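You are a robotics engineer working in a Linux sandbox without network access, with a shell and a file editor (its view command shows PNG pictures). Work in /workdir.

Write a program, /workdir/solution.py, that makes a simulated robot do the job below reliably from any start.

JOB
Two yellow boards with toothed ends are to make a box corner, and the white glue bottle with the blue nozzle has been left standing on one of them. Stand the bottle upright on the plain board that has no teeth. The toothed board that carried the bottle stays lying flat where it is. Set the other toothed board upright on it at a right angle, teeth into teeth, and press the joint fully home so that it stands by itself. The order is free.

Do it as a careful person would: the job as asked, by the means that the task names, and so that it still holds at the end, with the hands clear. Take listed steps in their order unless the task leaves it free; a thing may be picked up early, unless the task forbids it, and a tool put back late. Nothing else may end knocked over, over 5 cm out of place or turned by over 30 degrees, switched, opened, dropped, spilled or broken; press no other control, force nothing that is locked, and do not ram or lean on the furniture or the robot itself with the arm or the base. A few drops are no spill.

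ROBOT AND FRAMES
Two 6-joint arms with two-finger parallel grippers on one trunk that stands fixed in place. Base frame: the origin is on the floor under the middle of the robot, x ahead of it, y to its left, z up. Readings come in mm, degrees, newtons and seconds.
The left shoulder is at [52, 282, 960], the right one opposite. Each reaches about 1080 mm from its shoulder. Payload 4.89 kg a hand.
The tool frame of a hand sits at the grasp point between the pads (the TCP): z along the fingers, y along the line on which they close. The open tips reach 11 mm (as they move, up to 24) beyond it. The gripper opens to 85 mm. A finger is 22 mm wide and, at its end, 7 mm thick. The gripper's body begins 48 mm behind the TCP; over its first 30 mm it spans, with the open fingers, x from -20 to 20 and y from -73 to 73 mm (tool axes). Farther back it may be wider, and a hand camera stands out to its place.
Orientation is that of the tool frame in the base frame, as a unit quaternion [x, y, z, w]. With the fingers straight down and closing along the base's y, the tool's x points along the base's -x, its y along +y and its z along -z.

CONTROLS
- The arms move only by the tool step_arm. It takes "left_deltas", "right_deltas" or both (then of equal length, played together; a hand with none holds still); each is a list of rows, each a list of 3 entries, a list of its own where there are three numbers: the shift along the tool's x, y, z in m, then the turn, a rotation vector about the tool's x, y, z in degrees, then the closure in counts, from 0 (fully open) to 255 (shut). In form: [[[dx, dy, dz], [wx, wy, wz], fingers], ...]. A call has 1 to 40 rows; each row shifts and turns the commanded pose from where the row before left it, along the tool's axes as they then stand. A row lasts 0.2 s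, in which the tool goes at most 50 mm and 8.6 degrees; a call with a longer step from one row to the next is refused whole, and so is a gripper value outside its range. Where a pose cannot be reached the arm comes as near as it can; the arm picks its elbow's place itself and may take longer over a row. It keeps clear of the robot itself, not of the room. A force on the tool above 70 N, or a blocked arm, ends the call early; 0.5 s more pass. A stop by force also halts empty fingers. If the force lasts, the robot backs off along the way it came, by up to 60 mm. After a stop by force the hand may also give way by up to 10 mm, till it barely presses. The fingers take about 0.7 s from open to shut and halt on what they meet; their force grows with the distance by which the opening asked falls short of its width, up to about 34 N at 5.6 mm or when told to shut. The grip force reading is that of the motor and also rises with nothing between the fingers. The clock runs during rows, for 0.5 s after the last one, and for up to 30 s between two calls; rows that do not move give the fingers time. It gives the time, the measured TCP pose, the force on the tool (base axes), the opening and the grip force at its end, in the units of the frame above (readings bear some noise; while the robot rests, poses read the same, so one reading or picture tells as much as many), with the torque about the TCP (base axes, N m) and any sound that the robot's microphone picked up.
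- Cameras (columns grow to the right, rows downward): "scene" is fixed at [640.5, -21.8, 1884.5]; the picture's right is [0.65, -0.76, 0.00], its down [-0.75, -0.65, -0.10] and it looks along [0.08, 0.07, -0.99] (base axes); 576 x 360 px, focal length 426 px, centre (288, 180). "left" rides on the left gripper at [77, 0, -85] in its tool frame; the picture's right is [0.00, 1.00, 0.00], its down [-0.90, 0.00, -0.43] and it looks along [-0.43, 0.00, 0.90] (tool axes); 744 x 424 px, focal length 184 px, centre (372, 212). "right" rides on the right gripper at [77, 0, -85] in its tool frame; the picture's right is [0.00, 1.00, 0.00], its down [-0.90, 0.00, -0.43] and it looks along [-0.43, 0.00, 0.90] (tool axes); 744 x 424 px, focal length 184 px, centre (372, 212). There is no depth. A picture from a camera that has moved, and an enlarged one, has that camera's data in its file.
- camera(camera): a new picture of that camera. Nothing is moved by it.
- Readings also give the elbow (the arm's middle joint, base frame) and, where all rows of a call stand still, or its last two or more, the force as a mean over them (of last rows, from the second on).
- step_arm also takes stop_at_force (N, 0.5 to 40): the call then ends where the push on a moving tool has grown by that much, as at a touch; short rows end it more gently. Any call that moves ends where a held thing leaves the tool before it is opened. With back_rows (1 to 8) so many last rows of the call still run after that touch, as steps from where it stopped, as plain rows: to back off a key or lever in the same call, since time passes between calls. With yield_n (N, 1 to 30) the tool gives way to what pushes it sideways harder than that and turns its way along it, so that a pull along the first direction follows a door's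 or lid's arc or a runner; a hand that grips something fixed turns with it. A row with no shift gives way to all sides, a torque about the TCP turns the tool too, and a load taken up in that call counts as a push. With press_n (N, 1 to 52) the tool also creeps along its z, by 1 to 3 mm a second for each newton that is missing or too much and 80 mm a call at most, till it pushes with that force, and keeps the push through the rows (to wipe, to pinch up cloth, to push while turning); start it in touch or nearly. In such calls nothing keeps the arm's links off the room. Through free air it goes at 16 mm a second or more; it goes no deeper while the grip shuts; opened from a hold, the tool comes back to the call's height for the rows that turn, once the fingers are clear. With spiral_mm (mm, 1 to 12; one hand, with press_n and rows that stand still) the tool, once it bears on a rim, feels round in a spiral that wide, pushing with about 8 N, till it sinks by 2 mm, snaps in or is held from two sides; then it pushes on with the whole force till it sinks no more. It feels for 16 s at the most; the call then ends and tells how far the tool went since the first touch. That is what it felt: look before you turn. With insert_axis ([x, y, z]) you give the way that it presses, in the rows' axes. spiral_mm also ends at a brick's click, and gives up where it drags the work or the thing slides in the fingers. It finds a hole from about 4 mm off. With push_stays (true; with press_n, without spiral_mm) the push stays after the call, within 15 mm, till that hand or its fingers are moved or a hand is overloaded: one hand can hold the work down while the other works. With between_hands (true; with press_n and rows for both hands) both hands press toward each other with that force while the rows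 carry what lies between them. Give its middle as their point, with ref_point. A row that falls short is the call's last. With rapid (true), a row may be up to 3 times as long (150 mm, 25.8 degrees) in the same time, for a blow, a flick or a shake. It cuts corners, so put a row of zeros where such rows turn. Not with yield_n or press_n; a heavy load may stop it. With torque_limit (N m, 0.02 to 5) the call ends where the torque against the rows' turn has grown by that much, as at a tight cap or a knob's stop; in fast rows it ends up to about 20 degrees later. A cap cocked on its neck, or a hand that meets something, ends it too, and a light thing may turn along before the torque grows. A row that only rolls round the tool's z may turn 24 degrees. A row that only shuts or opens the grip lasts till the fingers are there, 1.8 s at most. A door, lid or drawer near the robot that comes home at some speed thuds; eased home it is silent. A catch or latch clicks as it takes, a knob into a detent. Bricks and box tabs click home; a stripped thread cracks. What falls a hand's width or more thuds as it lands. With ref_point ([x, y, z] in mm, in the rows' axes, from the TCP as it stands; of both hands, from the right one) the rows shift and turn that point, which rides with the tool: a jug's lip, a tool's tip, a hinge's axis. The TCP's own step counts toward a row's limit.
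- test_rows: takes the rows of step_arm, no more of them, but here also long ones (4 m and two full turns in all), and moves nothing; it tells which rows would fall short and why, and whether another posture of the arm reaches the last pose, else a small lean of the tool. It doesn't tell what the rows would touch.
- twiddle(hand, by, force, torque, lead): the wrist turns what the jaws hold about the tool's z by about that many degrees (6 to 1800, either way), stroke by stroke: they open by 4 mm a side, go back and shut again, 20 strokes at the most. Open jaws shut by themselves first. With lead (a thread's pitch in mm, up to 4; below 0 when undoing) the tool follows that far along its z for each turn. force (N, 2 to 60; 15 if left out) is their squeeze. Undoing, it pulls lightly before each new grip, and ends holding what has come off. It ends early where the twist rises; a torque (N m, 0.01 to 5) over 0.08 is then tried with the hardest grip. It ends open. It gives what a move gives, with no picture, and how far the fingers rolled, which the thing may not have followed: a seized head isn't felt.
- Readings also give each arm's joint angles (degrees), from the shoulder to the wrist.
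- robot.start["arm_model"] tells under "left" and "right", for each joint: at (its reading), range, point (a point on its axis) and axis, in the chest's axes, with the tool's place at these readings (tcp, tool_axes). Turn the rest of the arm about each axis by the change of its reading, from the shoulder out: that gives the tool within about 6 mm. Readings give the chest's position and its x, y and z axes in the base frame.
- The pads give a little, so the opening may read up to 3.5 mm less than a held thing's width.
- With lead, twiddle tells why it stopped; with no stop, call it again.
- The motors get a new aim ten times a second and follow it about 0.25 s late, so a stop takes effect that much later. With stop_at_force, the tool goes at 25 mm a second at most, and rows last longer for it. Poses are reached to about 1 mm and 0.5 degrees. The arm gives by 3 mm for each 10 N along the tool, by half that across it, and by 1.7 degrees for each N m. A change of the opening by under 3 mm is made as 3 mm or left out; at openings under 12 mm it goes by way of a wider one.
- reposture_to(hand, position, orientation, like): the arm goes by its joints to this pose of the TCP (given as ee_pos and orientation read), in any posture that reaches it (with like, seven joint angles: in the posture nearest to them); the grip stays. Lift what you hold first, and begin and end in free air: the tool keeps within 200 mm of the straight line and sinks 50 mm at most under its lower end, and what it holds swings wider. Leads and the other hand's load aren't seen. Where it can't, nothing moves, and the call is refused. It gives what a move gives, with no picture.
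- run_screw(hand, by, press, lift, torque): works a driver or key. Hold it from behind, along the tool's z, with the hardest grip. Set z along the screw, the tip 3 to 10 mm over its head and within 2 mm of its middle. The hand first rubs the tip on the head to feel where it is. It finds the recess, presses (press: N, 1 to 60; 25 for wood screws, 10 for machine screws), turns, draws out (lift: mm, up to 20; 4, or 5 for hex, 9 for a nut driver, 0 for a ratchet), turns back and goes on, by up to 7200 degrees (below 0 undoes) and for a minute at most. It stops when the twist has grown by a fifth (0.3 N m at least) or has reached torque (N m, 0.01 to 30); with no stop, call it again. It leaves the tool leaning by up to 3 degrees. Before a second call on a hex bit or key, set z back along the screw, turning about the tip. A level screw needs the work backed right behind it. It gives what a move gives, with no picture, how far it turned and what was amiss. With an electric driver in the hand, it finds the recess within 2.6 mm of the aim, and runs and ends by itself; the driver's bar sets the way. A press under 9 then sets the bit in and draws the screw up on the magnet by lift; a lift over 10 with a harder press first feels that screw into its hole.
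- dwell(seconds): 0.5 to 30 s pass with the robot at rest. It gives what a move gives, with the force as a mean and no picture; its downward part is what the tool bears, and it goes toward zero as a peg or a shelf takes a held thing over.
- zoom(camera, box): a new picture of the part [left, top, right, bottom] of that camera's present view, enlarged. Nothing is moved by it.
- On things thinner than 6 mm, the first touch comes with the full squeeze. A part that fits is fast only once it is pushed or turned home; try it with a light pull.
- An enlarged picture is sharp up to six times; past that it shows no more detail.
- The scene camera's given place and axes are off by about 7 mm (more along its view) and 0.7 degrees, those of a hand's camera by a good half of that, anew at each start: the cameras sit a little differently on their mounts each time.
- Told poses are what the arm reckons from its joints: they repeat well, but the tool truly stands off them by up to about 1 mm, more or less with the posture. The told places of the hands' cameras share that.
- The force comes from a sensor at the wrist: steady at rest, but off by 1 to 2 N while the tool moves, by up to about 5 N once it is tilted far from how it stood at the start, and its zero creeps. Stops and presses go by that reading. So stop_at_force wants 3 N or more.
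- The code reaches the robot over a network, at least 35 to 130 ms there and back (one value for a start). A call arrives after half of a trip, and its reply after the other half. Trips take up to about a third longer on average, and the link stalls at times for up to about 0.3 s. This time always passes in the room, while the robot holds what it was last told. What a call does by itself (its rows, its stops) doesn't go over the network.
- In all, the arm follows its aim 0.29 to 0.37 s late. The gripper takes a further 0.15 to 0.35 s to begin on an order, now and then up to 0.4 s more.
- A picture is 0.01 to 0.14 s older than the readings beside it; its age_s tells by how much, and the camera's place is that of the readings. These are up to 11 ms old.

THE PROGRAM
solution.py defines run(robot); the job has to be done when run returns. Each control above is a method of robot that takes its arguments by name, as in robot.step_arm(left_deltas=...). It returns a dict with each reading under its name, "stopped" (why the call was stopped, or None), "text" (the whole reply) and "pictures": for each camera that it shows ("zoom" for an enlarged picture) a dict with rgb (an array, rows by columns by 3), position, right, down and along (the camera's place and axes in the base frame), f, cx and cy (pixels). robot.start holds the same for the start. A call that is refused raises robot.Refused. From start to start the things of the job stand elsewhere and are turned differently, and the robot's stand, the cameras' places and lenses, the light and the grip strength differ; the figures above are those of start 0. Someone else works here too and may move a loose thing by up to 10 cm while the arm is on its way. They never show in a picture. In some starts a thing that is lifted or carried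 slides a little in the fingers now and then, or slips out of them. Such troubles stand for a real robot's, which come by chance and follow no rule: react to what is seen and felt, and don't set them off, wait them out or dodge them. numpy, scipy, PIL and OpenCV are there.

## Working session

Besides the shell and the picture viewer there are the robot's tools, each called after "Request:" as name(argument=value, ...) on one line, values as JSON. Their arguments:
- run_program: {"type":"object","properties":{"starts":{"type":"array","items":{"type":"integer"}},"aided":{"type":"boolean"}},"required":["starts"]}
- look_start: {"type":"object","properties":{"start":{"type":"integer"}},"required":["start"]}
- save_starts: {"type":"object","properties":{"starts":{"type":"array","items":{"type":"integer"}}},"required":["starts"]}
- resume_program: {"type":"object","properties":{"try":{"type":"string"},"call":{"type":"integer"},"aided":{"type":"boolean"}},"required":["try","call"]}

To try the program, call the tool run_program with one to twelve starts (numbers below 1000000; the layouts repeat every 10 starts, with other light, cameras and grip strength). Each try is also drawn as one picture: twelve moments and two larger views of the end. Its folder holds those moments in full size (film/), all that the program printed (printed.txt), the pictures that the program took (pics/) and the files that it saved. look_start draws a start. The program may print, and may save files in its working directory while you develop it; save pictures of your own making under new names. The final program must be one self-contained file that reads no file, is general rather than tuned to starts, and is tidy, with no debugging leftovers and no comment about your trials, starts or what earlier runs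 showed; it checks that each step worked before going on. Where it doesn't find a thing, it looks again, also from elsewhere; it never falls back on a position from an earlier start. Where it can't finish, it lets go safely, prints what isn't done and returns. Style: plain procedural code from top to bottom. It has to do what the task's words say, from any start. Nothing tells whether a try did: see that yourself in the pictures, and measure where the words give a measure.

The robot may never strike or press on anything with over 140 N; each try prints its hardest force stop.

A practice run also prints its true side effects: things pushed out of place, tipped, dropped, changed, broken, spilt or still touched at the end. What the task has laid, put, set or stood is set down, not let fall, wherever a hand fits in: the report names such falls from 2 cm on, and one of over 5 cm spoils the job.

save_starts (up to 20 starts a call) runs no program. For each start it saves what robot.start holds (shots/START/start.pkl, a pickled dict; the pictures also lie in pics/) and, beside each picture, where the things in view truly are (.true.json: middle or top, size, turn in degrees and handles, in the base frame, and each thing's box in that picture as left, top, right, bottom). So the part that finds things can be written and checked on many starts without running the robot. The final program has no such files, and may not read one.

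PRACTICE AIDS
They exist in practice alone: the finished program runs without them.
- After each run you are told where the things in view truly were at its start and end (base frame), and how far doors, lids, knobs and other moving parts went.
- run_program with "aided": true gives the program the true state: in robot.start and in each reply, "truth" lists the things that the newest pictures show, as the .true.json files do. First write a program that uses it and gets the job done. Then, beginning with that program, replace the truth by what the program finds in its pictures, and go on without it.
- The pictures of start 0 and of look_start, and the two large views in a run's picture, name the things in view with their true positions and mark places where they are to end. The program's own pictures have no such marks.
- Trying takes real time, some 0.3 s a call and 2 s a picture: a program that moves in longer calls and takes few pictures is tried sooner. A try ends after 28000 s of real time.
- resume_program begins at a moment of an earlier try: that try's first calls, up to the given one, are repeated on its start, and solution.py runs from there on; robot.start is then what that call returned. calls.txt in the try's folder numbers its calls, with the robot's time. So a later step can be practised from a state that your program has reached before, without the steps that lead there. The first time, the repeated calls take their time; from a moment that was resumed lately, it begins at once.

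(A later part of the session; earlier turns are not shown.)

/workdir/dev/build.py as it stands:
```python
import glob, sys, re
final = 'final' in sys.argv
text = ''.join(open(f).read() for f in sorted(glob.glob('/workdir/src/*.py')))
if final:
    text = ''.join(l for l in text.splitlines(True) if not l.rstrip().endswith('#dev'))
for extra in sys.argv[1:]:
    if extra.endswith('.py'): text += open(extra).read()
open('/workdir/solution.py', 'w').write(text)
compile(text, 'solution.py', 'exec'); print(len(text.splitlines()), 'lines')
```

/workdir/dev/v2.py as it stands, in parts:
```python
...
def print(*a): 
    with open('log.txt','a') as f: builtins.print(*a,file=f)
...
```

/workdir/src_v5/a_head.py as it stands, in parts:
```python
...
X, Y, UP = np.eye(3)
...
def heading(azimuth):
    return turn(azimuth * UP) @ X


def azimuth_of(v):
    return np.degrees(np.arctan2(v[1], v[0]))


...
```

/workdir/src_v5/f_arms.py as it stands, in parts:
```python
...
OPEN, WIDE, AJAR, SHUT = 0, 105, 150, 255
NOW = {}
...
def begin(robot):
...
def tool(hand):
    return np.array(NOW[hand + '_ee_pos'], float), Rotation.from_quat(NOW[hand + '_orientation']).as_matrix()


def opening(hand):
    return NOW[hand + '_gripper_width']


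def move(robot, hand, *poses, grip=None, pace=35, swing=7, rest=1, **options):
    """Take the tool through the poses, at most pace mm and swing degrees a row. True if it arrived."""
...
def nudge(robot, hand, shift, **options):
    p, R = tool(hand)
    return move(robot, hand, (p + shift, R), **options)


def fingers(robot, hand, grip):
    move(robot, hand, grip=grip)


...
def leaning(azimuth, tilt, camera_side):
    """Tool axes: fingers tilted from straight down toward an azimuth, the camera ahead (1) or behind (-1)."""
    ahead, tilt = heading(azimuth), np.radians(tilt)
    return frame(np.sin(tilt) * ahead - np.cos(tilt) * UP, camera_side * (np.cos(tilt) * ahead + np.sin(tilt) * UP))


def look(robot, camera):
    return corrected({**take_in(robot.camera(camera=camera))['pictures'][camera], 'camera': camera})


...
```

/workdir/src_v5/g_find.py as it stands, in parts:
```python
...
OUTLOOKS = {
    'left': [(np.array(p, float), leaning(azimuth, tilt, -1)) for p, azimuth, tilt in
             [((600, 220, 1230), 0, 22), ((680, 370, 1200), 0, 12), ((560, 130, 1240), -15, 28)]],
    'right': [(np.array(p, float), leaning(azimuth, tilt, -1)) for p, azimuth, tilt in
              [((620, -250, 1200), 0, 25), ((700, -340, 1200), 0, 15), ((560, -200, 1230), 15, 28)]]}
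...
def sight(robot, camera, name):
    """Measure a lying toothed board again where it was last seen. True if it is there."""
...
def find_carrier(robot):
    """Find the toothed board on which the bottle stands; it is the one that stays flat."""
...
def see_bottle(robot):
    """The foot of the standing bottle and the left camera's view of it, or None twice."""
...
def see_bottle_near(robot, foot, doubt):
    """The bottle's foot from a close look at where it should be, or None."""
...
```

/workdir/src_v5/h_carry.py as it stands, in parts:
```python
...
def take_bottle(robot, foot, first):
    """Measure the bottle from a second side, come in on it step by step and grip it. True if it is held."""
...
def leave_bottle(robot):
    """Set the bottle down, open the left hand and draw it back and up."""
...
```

Request:
run_program(starts=[146,101,196,177,152,159,151,112,128,93,94,95])

```text
start 146: the program ran to its end; ended at 161 s after 133 calls; force stops 0; side effects: none; picture: runs/035_start146/film.png
truly, at the start (base frame, mm): glue bottle middle [760.0, 80.0, 976.0], turned -90.0 degrees; uncut blank middle [863.0, 329.0, 879.0], turned 109.0 degrees; yellow pine side board middle [747.0, 40.0, 879.0], turned -90.0 degrees
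truly, at the end (base frame, mm): glue bottle middle [866.0, 328.0, 976.0], turned -68.0 degrees; uncut blank middle [863.0, 329.0, 879.0], turned 109.0 degrees; yellow pine side board middle [747.0, 40.0, 879.0], turned -90.0 degrees; yellow pine end board middle [747.0, -53.0, 973.0], turned -90.0 degrees

start 101: the program ran to its end; ended at 145 s after 114 calls; force stops 0; side effects: none; picture: runs/035_start101/film.png
truly, at the start (base frame, mm): glue bottle middle [710.0, -20.0, 976.0], turned -90.0 degrees; uncut blank middle [798.0, 259.0, 879.0], turned 178.0 degrees; yellow pine side board middle [697.0, -60.0, 879.0], turned -90.0 degrees
truly, at the end (base frame, mm): glue bottle middle [797.0, 257.0, 976.0], turned -74.0 degrees; uncut blank middle [798.0, 259.0, 879.0], turned 178.0 degrees; yellow pine side board middle [697.0, -60.0, 879.0], turned -90.0 degrees; yellow pine end board middle [697.0, -153.0, 973.0], turned -90.0 degrees

start 196: the program ran to its end; ended at 145 s after 113 calls; force stops 0; side effects: none; picture: runs/035_start196/film.png
truly, at the start (base frame, mm): glue bottle middle [760.0, 80.0, 976.0], turned -90.0 degrees; uncut blank middle [863.0, 329.0, 879.0], turned 109.0 degrees; yellow pine side board middle [747.0, 40.0, 879.0], turned -90.0 degrees
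truly, at the end (base frame, mm): glue bottle middle [867.0, 326.0, 976.0], turned -69.0 degrees; uncut blank middle [863.0, 329.0, 879.0], turned 109.0 degrees; yellow pine side board middle [747.0, 40.0, 879.0], turned -90.0 degrees; yellow pine end board middle [747.0, -53.0, 973.0], turned -90.0 degrees

start 177: the program ran to its end; ended at 168 s after 126 calls; force stops 0; side effects: none; picture: runs/035_start177/film.png
truly, at the start (base frame, mm): glue bottle middle [710.0, 30.0, 976.0], turned -90.0 degrees; uncut blank middle [854.0, 377.0, 879.0], turned 51.0 degrees; yellow pine side board middle [697.0, -10.0, 879.0], turned -90.0 degrees; yellow pine end board middle [865.0, -233.0, 879.0], turned 90.0 degrees
truly, at the end (base frame, mm): glue bottle middle [851.0, 375.0, 976.0], turned -65.0 degrees; uncut blank middle [854.0, 377.0, 879.0], turned 51.0 degrees; yellow pine side board middle [698.0, -10.0, 879.0], turned -90.0 degrees; yellow pine end board middle [698.0, -103.0, 973.0], turned -90.0 degrees

start 152: the program ran to its end; ended at 159 s after 130 calls; force stops 0; side effects: none; picture: runs/035_start152/film.png
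truly, at the start (base frame, mm): glue bottle middle [760.0, 30.0, 976.0], turned -90.0 degrees; uncut blank middle [809.0, 482.0, 879.0], turned -72.0 degrees; yellow pine side board middle [747.0, -10.0, 879.0], turned -90.0 degrees
truly, at the end (base frame, mm): glue bottle middle [809.0, 482.0, 976.0], turned -56.0 degrees; uncut blank middle [809.0, 482.0, 879.0], turned -72.0 degrees; yellow pine side board middle [748.0, -10.0, 879.0], turned -90.0 degrees; yellow pine end board middle [748.0, -103.0, 973.0], turned -90.0 degrees

start 159: the program ran to its end; ended at 159 s after 130 calls; force stops 0; side effects: none; picture: runs/035_start159/film.png
truly, at the start (base frame, mm): glue bottle middle [710.0, 30.0, 976.0], turned -90.0 degrees; uncut blank middle [761.0, 308.0, 879.0], turned -148.0 degrees; yellow pine side board middle [697.0, -10.0, 879.0], turned -90.0 degrees; yellow pine end board middle [865.0, -233.0, 879.0], turned 90.0 degrees
truly, at the end (base frame, mm): glue bottle middle [767.0, 306.0, 976.0], turned -70.0 degrees; uncut blank middle [761.0, 308.0, 879.0], turned -148.0 degrees; yellow pine side board middle [698.0, -8.0, 879.0], turned -90.0 degrees; yellow pine end board middle [698.0, -101.0, 973.0], turned -90.0 degrees

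start 151: the program ran to its end; ended at 140 s after 112 calls; force stops 0; side effects: none; picture: runs/035_start151/film.png
truly, at the start (base frame, mm): glue bottle middle [710.0, -20.0, 976.0], turned -90.0 degrees; uncut blank middle [798.0, 259.0, 879.0], turned 178.0 degrees; yellow pine side board middle [697.0, -60.0, 879.0], turned -90.0 degrees
truly, at the end (base frame, mm): glue bottle middle [800.0, 258.0, 976.0], turned -74.0 degrees; uncut blank middle [798.0, 259.0, 879.0], turned 178.0 degrees; yellow pine side board middle [697.0, -60.0, 879.0], turned -90.0 degrees; yellow pine end board middle [697.0, -153.0, 973.0], turned -90.0 degrees

start 112: the program ran to its end; ended at 152 s after 124 calls; force stops 0; side effects: none; picture: runs/035_start112/film.png
truly, at the start (base frame, mm): glue bottle middle [760.0, 30.0, 976.0], turned -90.0 degrees; uncut blank middle [809.0, 482.0, 879.0], turned -72.0 degrees; yellow pine side board middle [747.0, -10.0, 879.0], turned -90.0 degrees
truly, at the end (base frame, mm): glue bottle middle [806.0, 480.0, 976.0], turned -57.0 degrees; uncut blank middle [809.0, 482.0, 879.0], turned -72.0 degrees; yellow pine side board middle [748.0, -9.0, 879.0], turned -90.0 degrees; yellow pine end board middle [747.0, -102.0, 973.0], turned -90.0 degrees

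start 128: the program ran to its end; ended at 72 s after 78 calls; force stops 0; side effects: glue tipped; picture: runs/035_start128/film.png
truly, at the start (base frame, mm): glue bottle middle [760.0, 80.0, 976.0], turned -90.0 degrees; uncut blank middle [822.0, 318.0, 879.0], turned 52.0 degrees; yellow pine side board middle [747.0, 40.0, 879.0], turned -90.0 degrees
truly, at the end (base frame, mm): glue bottle middle [720.0, 96.0, 910.0], turned -20.0 degrees; uncut blank middle [822.0, 318.0, 879.0], turned 52.0 degrees; yellow pine side board middle [747.0, 40.0, 879.0], turned -90.0 degrees; yellow pine end board middle [915.0, -183.0, 879.0], turned 90.0 degrees
Not done: the bottle is not seen standing on the plain board.
Not done: the toothed boards are not joined.

start 93: the program ran to its end; ended at 164 s after 122 calls; force stops 0; side effects: none; picture: runs/035_start93/film.png
truly, at the start (base frame, mm): glue bottle middle [710.0, 30.0, 976.0], turned -90.0 degrees; uncut blank middle [762.0, 277.0, 879.0], turned -152.0 degrees; yellow pine side board middle [697.0, -10.0, 879.0], turned -90.0 degrees
truly, at the end (base frame, mm): glue bottle middle [767.0, 277.0, 976.0], turned -73.0 degrees; uncut blank middle [762.0, 277.0, 879.0], turned -152.0 degrees; yellow pine side board middle [698.0, -10.0, 879.0], turned -90.0 degrees; yellow pine end board middle [698.0, -103.0, 973.0], turned -90.0 degrees

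start 94: the program ran to its end; ended at 156 s after 120 calls; force stops 0; side effects: none; picture: runs/035_start94/film.png
truly, at the start (base frame, mm): glue bottle middle [660.0, -20.0, 976.0], turned -90.0 degrees; uncut blank middle [744.0, 406.0, 879.0], turned -60.0 degrees; yellow pine side board middle [647.0, -60.0, 879.0], turned -90.0 degrees; yellow pine end board middle [815.0, -283.0, 879.0], turned 90.0 degrees
truly, at the end (base frame, mm): glue bottle middle [744.0, 405.0, 976.0], turned -62.0 degrees; uncut blank middle [744.0, 406.0, 879.0], turned -60.0 degrees; yellow pine side board middle [647.0, -59.0, 879.0], turned -90.0 degrees; yellow pine end board middle [647.0, -153.0, 973.0], turned -90.0 degrees

start 95: the program ran to its end; ended at 155 s after 123 calls; force stops 0; side effects: none; picture: runs/035_start95/film.png
truly, at the start (base frame, mm): glue bottle middle [710.0, -20.0, 976.0], turned -90.0 degrees; uncut blank middle [745.0, 256.0, 879.0], turned 89.0 degrees; yellow pine side board middle [697.0, -60.0, 879.0], turned -90.0 degrees; yellow pine end board middle [865.0, -283.0, 879.0], turned 90.0 degrees
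truly, at the end (base frame, mm): glue bottle middle [750.0, 259.0, 976.0], turned -76.0 degrees; uncut blank middle [745.0, 256.0, 879.0], turned 89.0 degrees; yellow pine side board middle [698.0, -59.0, 879.0], turned -90.0 degrees; yellow pine end board middle [698.0, -153.0, 973.0], turned -90.0 degrees
```

```bash
cd /workdir && python3 dev/scan.py 035 2>&1 | cut -c1-170 | head -12; head -42 runs/035_start128/log.txt | sed 's/stopped in row/STOP/; s/(left hand): the force.*//' | cut -c1-190; ls runs/035_start128/pics/*.png | head -50 | xargs -n1 basename | tr '\n' ' '
```

```text
035_start93  True True 163.4 surv 3 srch 2 sight 0.71 plain 0.31 bmis 0.24 [] up 0.90 nj 11 fl 0.93 [-0.02, 0.32, 0.24] [] ['snap'] stops []
035_start94  True True 155.1 surv 3 srch 2 sight 0.76 plain 0.84 bmis 0.21 [] up 0.82 nj 7 fl 0.82 [0.0, 0.26, 0.1] [] ['snap'] stops []
035_start95  True True 154.3 surv 3 srch 2 sight 0.79 plain 0.88 bmis 0.32 [] up 0.80 nj 9 fl 0.88 [0.01, 0.39, 0.13] ['108s z22:-18 x+0 r+0', '112s z-4:+4 x+1 r+0'] ['sn
035_start101  True True 144.9 surv 3 srch 2 sight 0.77 plain 0.89 bmis 0.28 [] up 0.93 nj 8 fl 0.93 [-0.05, 0.61, 0.11] ['94s z5:-4 x-0 r+0'] ['snap'] stops []
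035_start112  True True 151.9 surv 3 srch 2 sight 0.80 plain 0.83 bmis 0.37 [] up 0.77 nj 9 fl 0.82 [0.05, 0.44, 0.04] ['96s z3:-4 x-0 r-0', '112s z23:-4 x+1 r+1'] ['snap
035_start128  False False 71.7 surv 12 srch 2 sight 0.80 plain 0.9 bmis 0.46 ['31s -12', '35s -24'] up 0.00 nj 0 fl 0.00  [] [] stops []
035_start146  True True 160.7 surv 3 srch 2 sight 0.73 plain 0.16 bmis 0.26 ['36s -5'] up 0.85 nj 15 fl 0.84 [-0.03, 0.41, 0.05] [] ['snap'] stops []
035_start151  True True 139.9 surv 3 srch 2 sight 0.78 plain 0.86 bmis 0.28 [] up 0.86 nj 7 fl 0.85 [0.15, 0.39, 0.25] ['88s z5:-6 x-2 r-1', '92s z5:-6 x-3 r-0'] ['snap']
035_start152  True True 158.7 surv 3 srch 2 sight 0.73 plain 0.8 bmis 0.25 [] up 0.79 nj 11 fl 0.79 [-0.03, 0.43, 0.09] [] ['snap'] stops []
035_start159  True True 158.4 surv 3 srch 2 sight 0.70 plain 0.81 bmis 0.25 ['41s -5'] up 0.84 nj 15 fl 0.71 [0.03, 0.44, 0.12] ['92s z7:-8 x-3 r-1'] ['snap'] stops []
035_start177  True True 167.8 surv 3 srch 2 sight 0.74 plain 0.86 bmis 0.26 [] up 0.90 nj 12 fl 0.76 [0.04, 0.28, 0.19] [] ['snap'] stops []
035_start196  True True 144.5 surv 3 srch 2 sight 0.81 plain 0.73 bmis 0.24 [] up 0.89 nj 8 fl 0.86 [0.02, 0.41, 0.06] ['105s z23:-6 x+1 r+0'] ['snap'] stops []
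   1.7 move right [619.5, -249.9, 1200.2] off [-0.5, 0.1, 0.2] [0.09, 0.04, 0.14] F [0.0, -0.2, -0.9] w 85.2 
   3.5 move left [599.8, 220.4, 1230.3] off [-0.2, 0.4, 0.3] [-0.04, -0.26, 0.23] F [0.8, 0.0, -0.7] w 85.2 
   3.5 first spot [755.46, 75.17, 890.25]
   3.5 search left flat 0.58 [736.0, -58.0, 880.48] 0.9 [746.14, -58.95, 878.41] -90.03 1.0
   3.5 sight right flat 0.86 0.74 [745.17, -50.03, 880.13] est [746.01, -54.47, 879.28] -90.0 1.0 mount [-4.08, -0.44, 0.87, -0.04, -0.04, 0.02]
   3.5 sight scene flat 0.97 0.86 [739.99, -57.91, 887.2] est [746.36, -55.45, 879.35] -90.15 1.0 mount [2.95, -2.2, 7.35, -0.51, -0.05, -0.69]
   7.0 move right [620.7, -249.8, 1200.2] off [0.7, 0.2, 0.2] [-0.04, 0.18, -0.36] F [0.6, -0.5, 0.2] w 85.2 
   7.0 search right loose 0.56 [916.0, -92.0, 879.35] 0.98 [915.07, -92.41, 879.03] 89.85 1.0
   7.0 sight scene loose 0.96 0.9 [914.12, -92.66, 879.36] est [914.57, -92.76, 879.01] 89.84 1.0 mount [3.71, -2.2, 7.59, -0.52, -0.1, -0.69]
  10.5 move left [599.9, 220.8, 1230.1] off [-0.1, 0.8, 0.1] [0.09, 0.44, 0.13] F [0.7, 0.0, -0.6] w 85.2 
  10.5 plain left [822.0, 316.0, 879.19] -> [821.92, 315.39, 879.32] -127.9 0.93
  10.5 survey [821.92, 315.39, 879.19] [761.51, 75.84, 885.77]
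  16.2 move left [751.0, 194.3, 1176.1] off [-0.05, -1.08, 0.33] [-0.02, -0.1, -0.36] F [-1.7, 1.0, 1.4] w 85.2 
  16.2 sight left flat 0.99 0.76 [748.66, -52.24, 879.06] est [746.84, -53.57, 877.9] -90.03 1.0 mount [5.0, 0.13, 0.92, 0.01, 0.02, 0.02]
  16.2 two views [759.44, 79.42, 887.43] 0.41
  19.7 move left [760.0, 244.8, 1047.2] off [0.56, -0.37, -0.38] [0.04, -0.02, 0.11] F [-5.0, 2.2, 3.7] w 85.2 
  19.7 sight left flat 0.8 0.65 [747.03, -54.02, 878.3] est [746.66, -53.3, 878.59] -89.99 1.0 mount [5.04, 0.35, 0.17, -0.0, 0.06, 0.0]
  19.7 bottle [759.56, 82.79, 889.31] 0.46
  22.2 move left [758.7, 159.9, 987.9] off [-0.86, 0.63, 0.94] [0.1, 0.05, 0.07] F [-5.2, 2.2, 3.7] w 85.2 
  22.2 bottle [759.28, 86.49, 890.56] 0.25
  24.0 move left [758.5, 91.5, 962.4] off [-0.78, -0.99, -0.16] [-0.3, 0.13, -0.09] F [-4.3, 2.4, 3.8] w 85.2 
  24.0 bottle [759.33, 82.4, 888.74] 0.16
  26.8 move left [758.9, 91.7, 962.8] off [0.4, 0.2, 0.4] [0.05, 0.05, 0.07] F [-4.8, 2.1, 3.6] w 41.2 
  26.8 bottle [758.52, 82.32, 888.86] 0.19
  28.1 move left [759.3, 91.8, 973.1] off [0.4, 0.1, -0.96] [-0.05, -0.05, -0.07] F [-5.1, 2.2, 0.9] w 41.2 
  28.1 bottle [758.4, 82.06, 898.91] 0.18
  29.7 move left [768.2, 125.9, 974.9] off [0.33, 0.73, 0.6] [0.07, 0.01, 0.02] F [-4.9, 2.0, 1.0] w 41.2 
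  29.7 bottle [767.62, 115.96, 900.99] 0.14
  31.3 move left [776.6, 158.9, 974.8] off [-0.14, -0.26, 0.78] [-0.28, -0.19, -0.24] F [-5.0, 0.9, 6.2] w 41.6 
  31.3 bottle [777.12, 142.74, 889.11] 0.16
  32.5 move left [776.4, 159.1, 984.9] off [-0.2, 0.2, -0.9] [0.42, 0.05, 0.18] F [-4.7, 2.0, 0.4] w 41.6 
  32.5 bottle [777.19, 142.73, 899.02] 0.17
  34.7 move left [783.2, 188.3, 986.4] off [0.04, 0.47, 0.41] [-0.33, -0.08, -0.14] F [-4.4, 3.0, 2.1] w 39.2 
  34.7 bottle [780.74, 216.71, 875.07] 0.27
  36.3 move left [783.4, 187.3, 1011.1] off [0.2, -1.0, -0.34] [0.06, 0.07, -0.04] F [-4.5, 2.3, 0.2] w 39.2 
  36.3 bottle [780.71, 215.77, 899.56] 0.29
  38.0 move left [795.0, 212.5, 1011.7] off [-0.24, 0.11, 0.05] [-0.01, -0.01, -0.02] F [-4.5, 2.3, 0.8] w 39.2 
  38.0 bottle [790.9, 240.77, 900.26] 0.27
  39.8 move left [795.2, 212.0, 1004.6] off [0.2, -0.5, 40.9] [0.05, -0.08, 0.15] F [-4.3, 2.3, 2.9] w 39.2 STOP 5 
  41.4 move left [795.2, 212.0, 1004.6] off [0.0, 0.0, 0.0] [-0.05, 0.04, 0.07] F [-4.4, 2.4, 2.6] w 85.2 
  44.3 move left [774.3, 313.9, 1218.4] off [-0.48, 0.31, 0.29] [0.18, -0.03, -0.06] F [-4.9, 1.9, 2.9] w 85.2 
  49.0 move left [599.8, 219.5, 1230.3] off [-0.2, -0.5, 0.3] [-0.02, -0.01, 0.11] F [0.9, 0.0, -0.7] w 85.2 
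000_left.png 000_right.png 000_scene.png 003_left.png 004_zoom.png 005_zoom.png 007_zoom.png 009_right.png 010_zoom.png 011_zoom.png 014_left.png 015_zoom.png 016_left.png 017_zoom.png 020_zoom.png 021_left.png 022_zoom.png 024_zoom.png 025_left.png 028_left.png 030_left.png 032_left.png 035_left.png 037_left.png 039_left.png 041_left.png 044_left.png 046_left.png 048_left.png 055_zoom.png 056_left.png 058_zoom.png 059_left.png 062_zoom.png 063_left.png 065_zoom.png 066_left.png 068_zoom.png 069_left.png 072_zoom.png 073_left.png 075_zoom.png 076_left.png 078_zoom.png 079_left.png 082_zoom.png 083_left.png 085_zoom.png 086_left.png 088_zoom.png 
```

View /workdir/runs/035_start128/film.png

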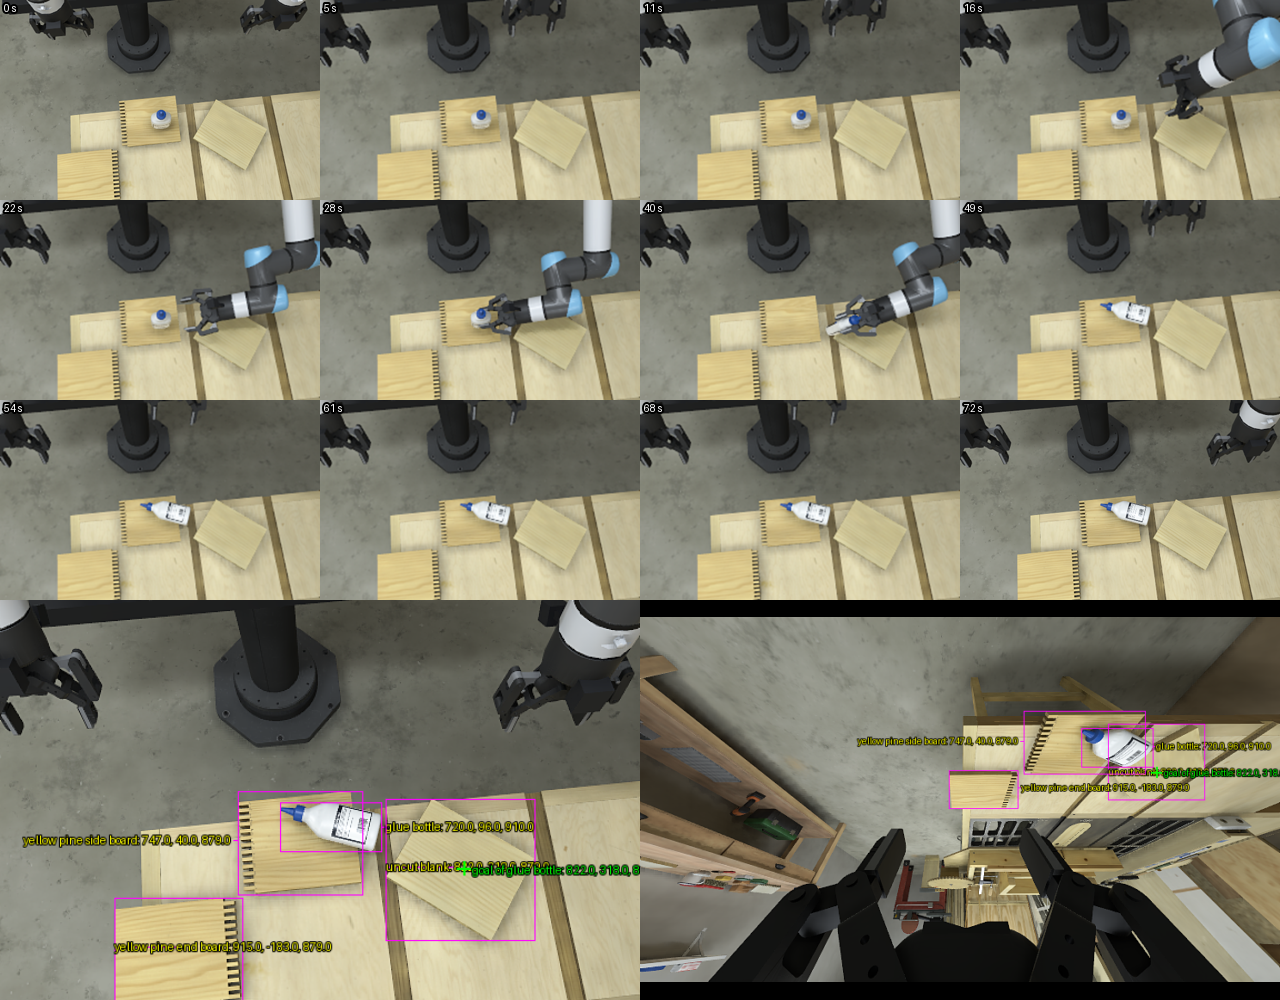

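```bash
cd /workdir && python3 - <<'E'
import cv2,numpy as np
ims=[cv2.imread('runs/035_start128/pics/%03d_left.png'%n)[0:330,172:572] for n in (32,37,39,41,44,46)]
a=np.vstack([np.hstack(ims[:3]),np.hstack(ims[3:])])
import glob
fs=sorted(glob.glob('runs/035_start128/film/*')); print(fs)
f=cv2.imread(fs[6]); print(f.shape)
b=cv2.resize(f[150:330,180:480],(1200,720),interpolation=cv2.INTER_CUBIC)[100:560]
cv2.imwrite('m.png',np.vstack([a,b]))
E
```

```text
['runs/035_start128/film/00_0s.png', 'runs/035_start128/film/01_5s.png', 'runs/035_start128/film/02_11s.png', 'runs/035_start128/film/03_16s.png', 'runs/035_start128/film/04_22s.png', 'runs/035_start128/film/05_28s.png', 'runs/035_start128/film/06_40s.png', 'runs/035_start128/film/07_49s.png', 'runs/035_start128/film/08_54s.png', 'runs/035_start128/film/09_61s.png', 'runs/035_start128/film/10_68s.png', 'runs/035_start128/film/11_72s.png']
(400, 640, 3)
```

View /workdir/m.png

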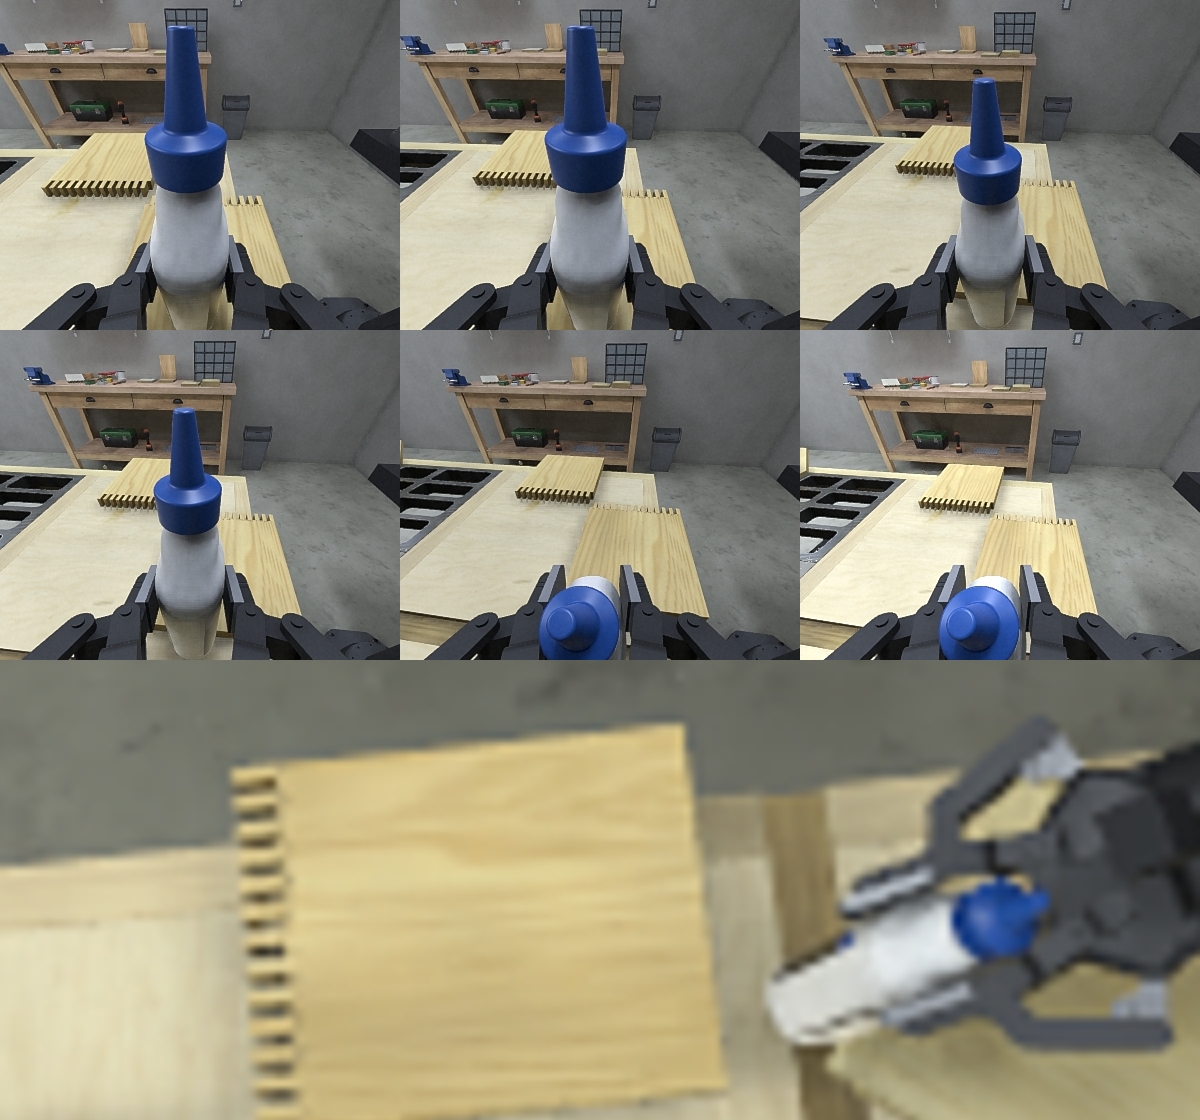

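```bash
cd /workdir && cat > dev/e_lean.py <<'E'

import pickle
def run(robot):
    begin(robot)
    move(robot, 'right', OUTLOOKS['right'][0])
    find_carrier(robot)
    sight(robot, 'right', 'flat'); sight(robot, 'scene', 'flat')
    foot, view = see_bottle(robot)
    take_bottle(robot, foot, view)
    foot = see_bottle_near(robot, tool('left')[0] - 72 * UP, [20, 20, 20])
    az = azimuth_of(tool('left')[1][:, 2])
    data = []
    for tilt, h, short in [(70, 72, 6), (84, 80, 6), (84, 100, 18), (70, 100, 18), (70, 90, -6), (60, 90, 6), (50, 85, 12), (50, 105, 0), (40, 100, 10), (30, 108, 10), (25, 108, 14)]:
        fingers(robot, 'left', OPEN)
        move(robot, 'left', (foot + h * UP - short * heading(az), leaning(az, tilt, 1)), pace=8, swing=5, stop_at_force=4)
        fingers(robot, 'left', SHUT)
        pic = look(robot, 'left')
        data.append((tilt, h, short, foot, tool('left'), {k: v for k, v in pic.items()}, opening('left')))
    fingers(robot, 'left', OPEN)
    move(robot, 'left', (foot + 72 * UP - 6 * heading(az), leaning(az, 70, 1)), pace=8, swing=5)
    fingers(robot, 'left', SHUT)
    for k in range(4):
        nudge(robot, 'left', 4 * UP + 5 * Y); print(NOW['left_ft_force'], NOW['left_ft_torque'])
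    leave_bottle(robot)
    pickle.dump(data, open('lean.pkl', 'wb'))
E
python3 dev/build.py dev/e_lean.py
```

```text
1294 lines
```

Request:
run_program(starts=[128,43,152,85])

```text
start 128: the program ran to its end; ended at 99 s after 75 calls; force stops 0; side effects: none; picture: runs/036_start128/film.png
truly, at the start (base frame, mm): glue bottle middle [760.0, 80.0, 976.0], turned -90.0 degrees; uncut blank middle [822.0, 318.0, 879.0], turned 52.0 degrees; yellow pine side board middle [747.0, 40.0, 879.0], turned -90.0 degrees
truly, at the end (base frame, mm): glue bottle middle [760.0, 99.0, 976.0], turned -90.0 degrees; uncut blank middle [822.0, 318.0, 879.0], turned 52.0 degrees; yellow pine side board middle [747.0, 40.0, 879.0], turned -90.0 degrees; yellow pine end board middle [915.0, -183.0, 879.0], turned 90.0 degrees
[-4.7, 1.9, 0.7] [0.34, -0.14, 0.71]
[-4.6, 1.7, 0.8] [0.34, -0.14, 0.72]
[-4.8, 2.0, 0.7] [0.32, -0.16, 0.72]
[-4.7, 2.0, 0.7] [0.32, -0.15, 0.73]

start 43: the program crashed; ended at 12 s after 14 calls; force stops 0; side effects: none; picture: runs/036_start43/film.png
truly, at the start (base frame, mm): glue bottle middle [710.0, 30.0, 976.0], turned -90.0 degrees; uncut blank middle [762.0, 277.0, 879.0], turned -152.0 degrees; yellow pine side board middle [697.0, -10.0, 879.0], turned -90.0 degrees
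truly, at the end (base frame, mm): glue bottle middle [710.0, 30.0, 976.0], turned -90.0 degrees; uncut blank middle [762.0, 277.0, 879.0], turned -152.0 degrees; yellow pine side board middle [697.0, -10.0, 879.0], turned -90.0 degrees; yellow pine end board middle [865.0, -233.0, 879.0], turned 90.0 degrees
Traceback (most recent call last):
  File "solution.py", line 1284, in run
    move(robot, 'left', (foot + h * UP - short * heading(az), leaning(az, tilt, 1)), pace=8, swing=5, stop_at_force=4)
                         ~~~~~^~~~~~~~
TypeError: unsupported operand type(s) for +: 'NoneType' and 'float'

start 152: the program ran to its end; ended at 98 s after 75 calls; force stops 0; side effects: none; picture: runs/036_start152/film.png
truly, at the start (base frame, mm): glue bottle middle [760.0, 30.0, 976.0], turned -90.0 degrees; uncut blank middle [809.0, 482.0, 879.0], turned -72.0 degrees; yellow pine side board middle [747.0, -10.0, 879.0], turned -90.0 degrees
truly, at the end (base frame, mm): glue bottle middle [762.0, 49.0, 976.0], turned -89.0 degrees; uncut blank middle [809.0, 482.0, 879.0], turned -72.0 degrees; yellow pine side board middle [747.0, -10.0, 879.0], turned -90.0 degrees; yellow pine end board middle [915.0, -233.0, 879.0], turned 90.0 degrees
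[-1.7, -3.7, -3.4] [0.1, -0.09, 0.24]
[-1.1, -3.4, -3.2] [0.12, -0.06, 0.15]
[-1.2, -3.4, -3.5] [0.06, -0.07, 0.18]
[-1.3, -3.4, -2.8] [0.16, -0.07, 0.19]

start 85: the program ran to its end; ended at 96 s after 75 calls; force stops 0; side effects: none; picture: runs/036_start85/film.png
truly, at the start (base frame, mm): glue bottle middle [710.0, -20.0, 976.0], turned -90.0 degrees; uncut blank middle [745.0, 256.0, 879.0], turned 89.0 degrees; yellow pine side board middle [697.0, -60.0, 879.0], turned -90.0 degrees; yellow pine end board middle [865.0, -283.0, 879.0], turned 90.0 degrees
truly, at the end (base frame, mm): glue bottle middle [712.0, -1.0, 976.0], turned -89.0 degrees; uncut blank middle [746.0, 256.0, 879.0], turned 89.0 degrees; yellow pine side board middle [697.0, -60.0, 879.0], turned -90.0 degrees; yellow pine end board middle [865.0, -283.0, 879.0], turned 90.0 degrees
[0.8, -2.8, -1.8] [0.31, 0.0, -0.15]
[1.1, -2.8, -2.5] [0.23, 0.01, -0.18]
[0.9, -2.9, -2.2] [0.26, 0.0, -0.15]
[1.8, -3.1, -2.6] [0.22, 0.08, -0.29]
```

```bash
cd /workdir; ls; ls src dev runs | head -120; wc -l src/*
```

```text
dev
m.png
m0.png
m1.png
pics
runs
shots
solution.py
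src
src_v1
src_v2
src_v3
src_v4
src_v5
start0
dev:
base.py
brief.py
build.py
e1.py
e_lean.py
f1.py
f2.py
f3.py
f4.py
f5.py
fit.py
h.py
kin.py
mont.py
mounts.pkl
replay.py
scan.py
servo.py
show.py
t1.py
t10.py
t11.py
t12.py
t13.py
t14.py
t15.py
t16.py
t17.py
t18.py
t19.py
t2.py
t20.py
t21.py
t22.py
t3.py
t4.py
t5.py
t6.py
t60.py
t7.py
t8.py
t9.py
u.py
v2.py

runs:
002_start0
003_start0
004_start0
005_start0
006_start0
007_start0
008_start1
008_start10
008_start11
008_start12
008_start2
008_start3
008_start4
008_start5
008_start6
008_start7
008_start8
008_start9
009_start9
010_start11
011_start4
011_start9
012_start11
012_start12
012_start6
012_start7
013_start12
014_start20
014_start21
015_start20
015_start22
015_start23
015_start24
016_start25
016_start26
016_start27
016_start28
016_start29
016_start30
016_start31
016_start32
016_start33
016_start34
016_start35
016_start36
017_start26
017_start32
017_start37
017_start38
017_start39
017_start40
017_start41
017_start42
018_start43
018_start44
018_start45
018_start46
018_start47
018_start48
018_start49
018_start50
018_start51
018_start52
018_start53
018_start54
024_start157
024_start175
024_start198
024_start43
025_start54
025_start56
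026_start55
026_start56
  101 src/a_head.py
  163 src/b_edges.py
   71 src/c_search.py
   84 src/d_learn.py
   84 src/e_bottle.py
  110 src/f_arms.py
  139 src/g_find.py
  120 src/h_carry.py
  366 src/i_join.py
   31 src/j_run.py
 1269 total
```

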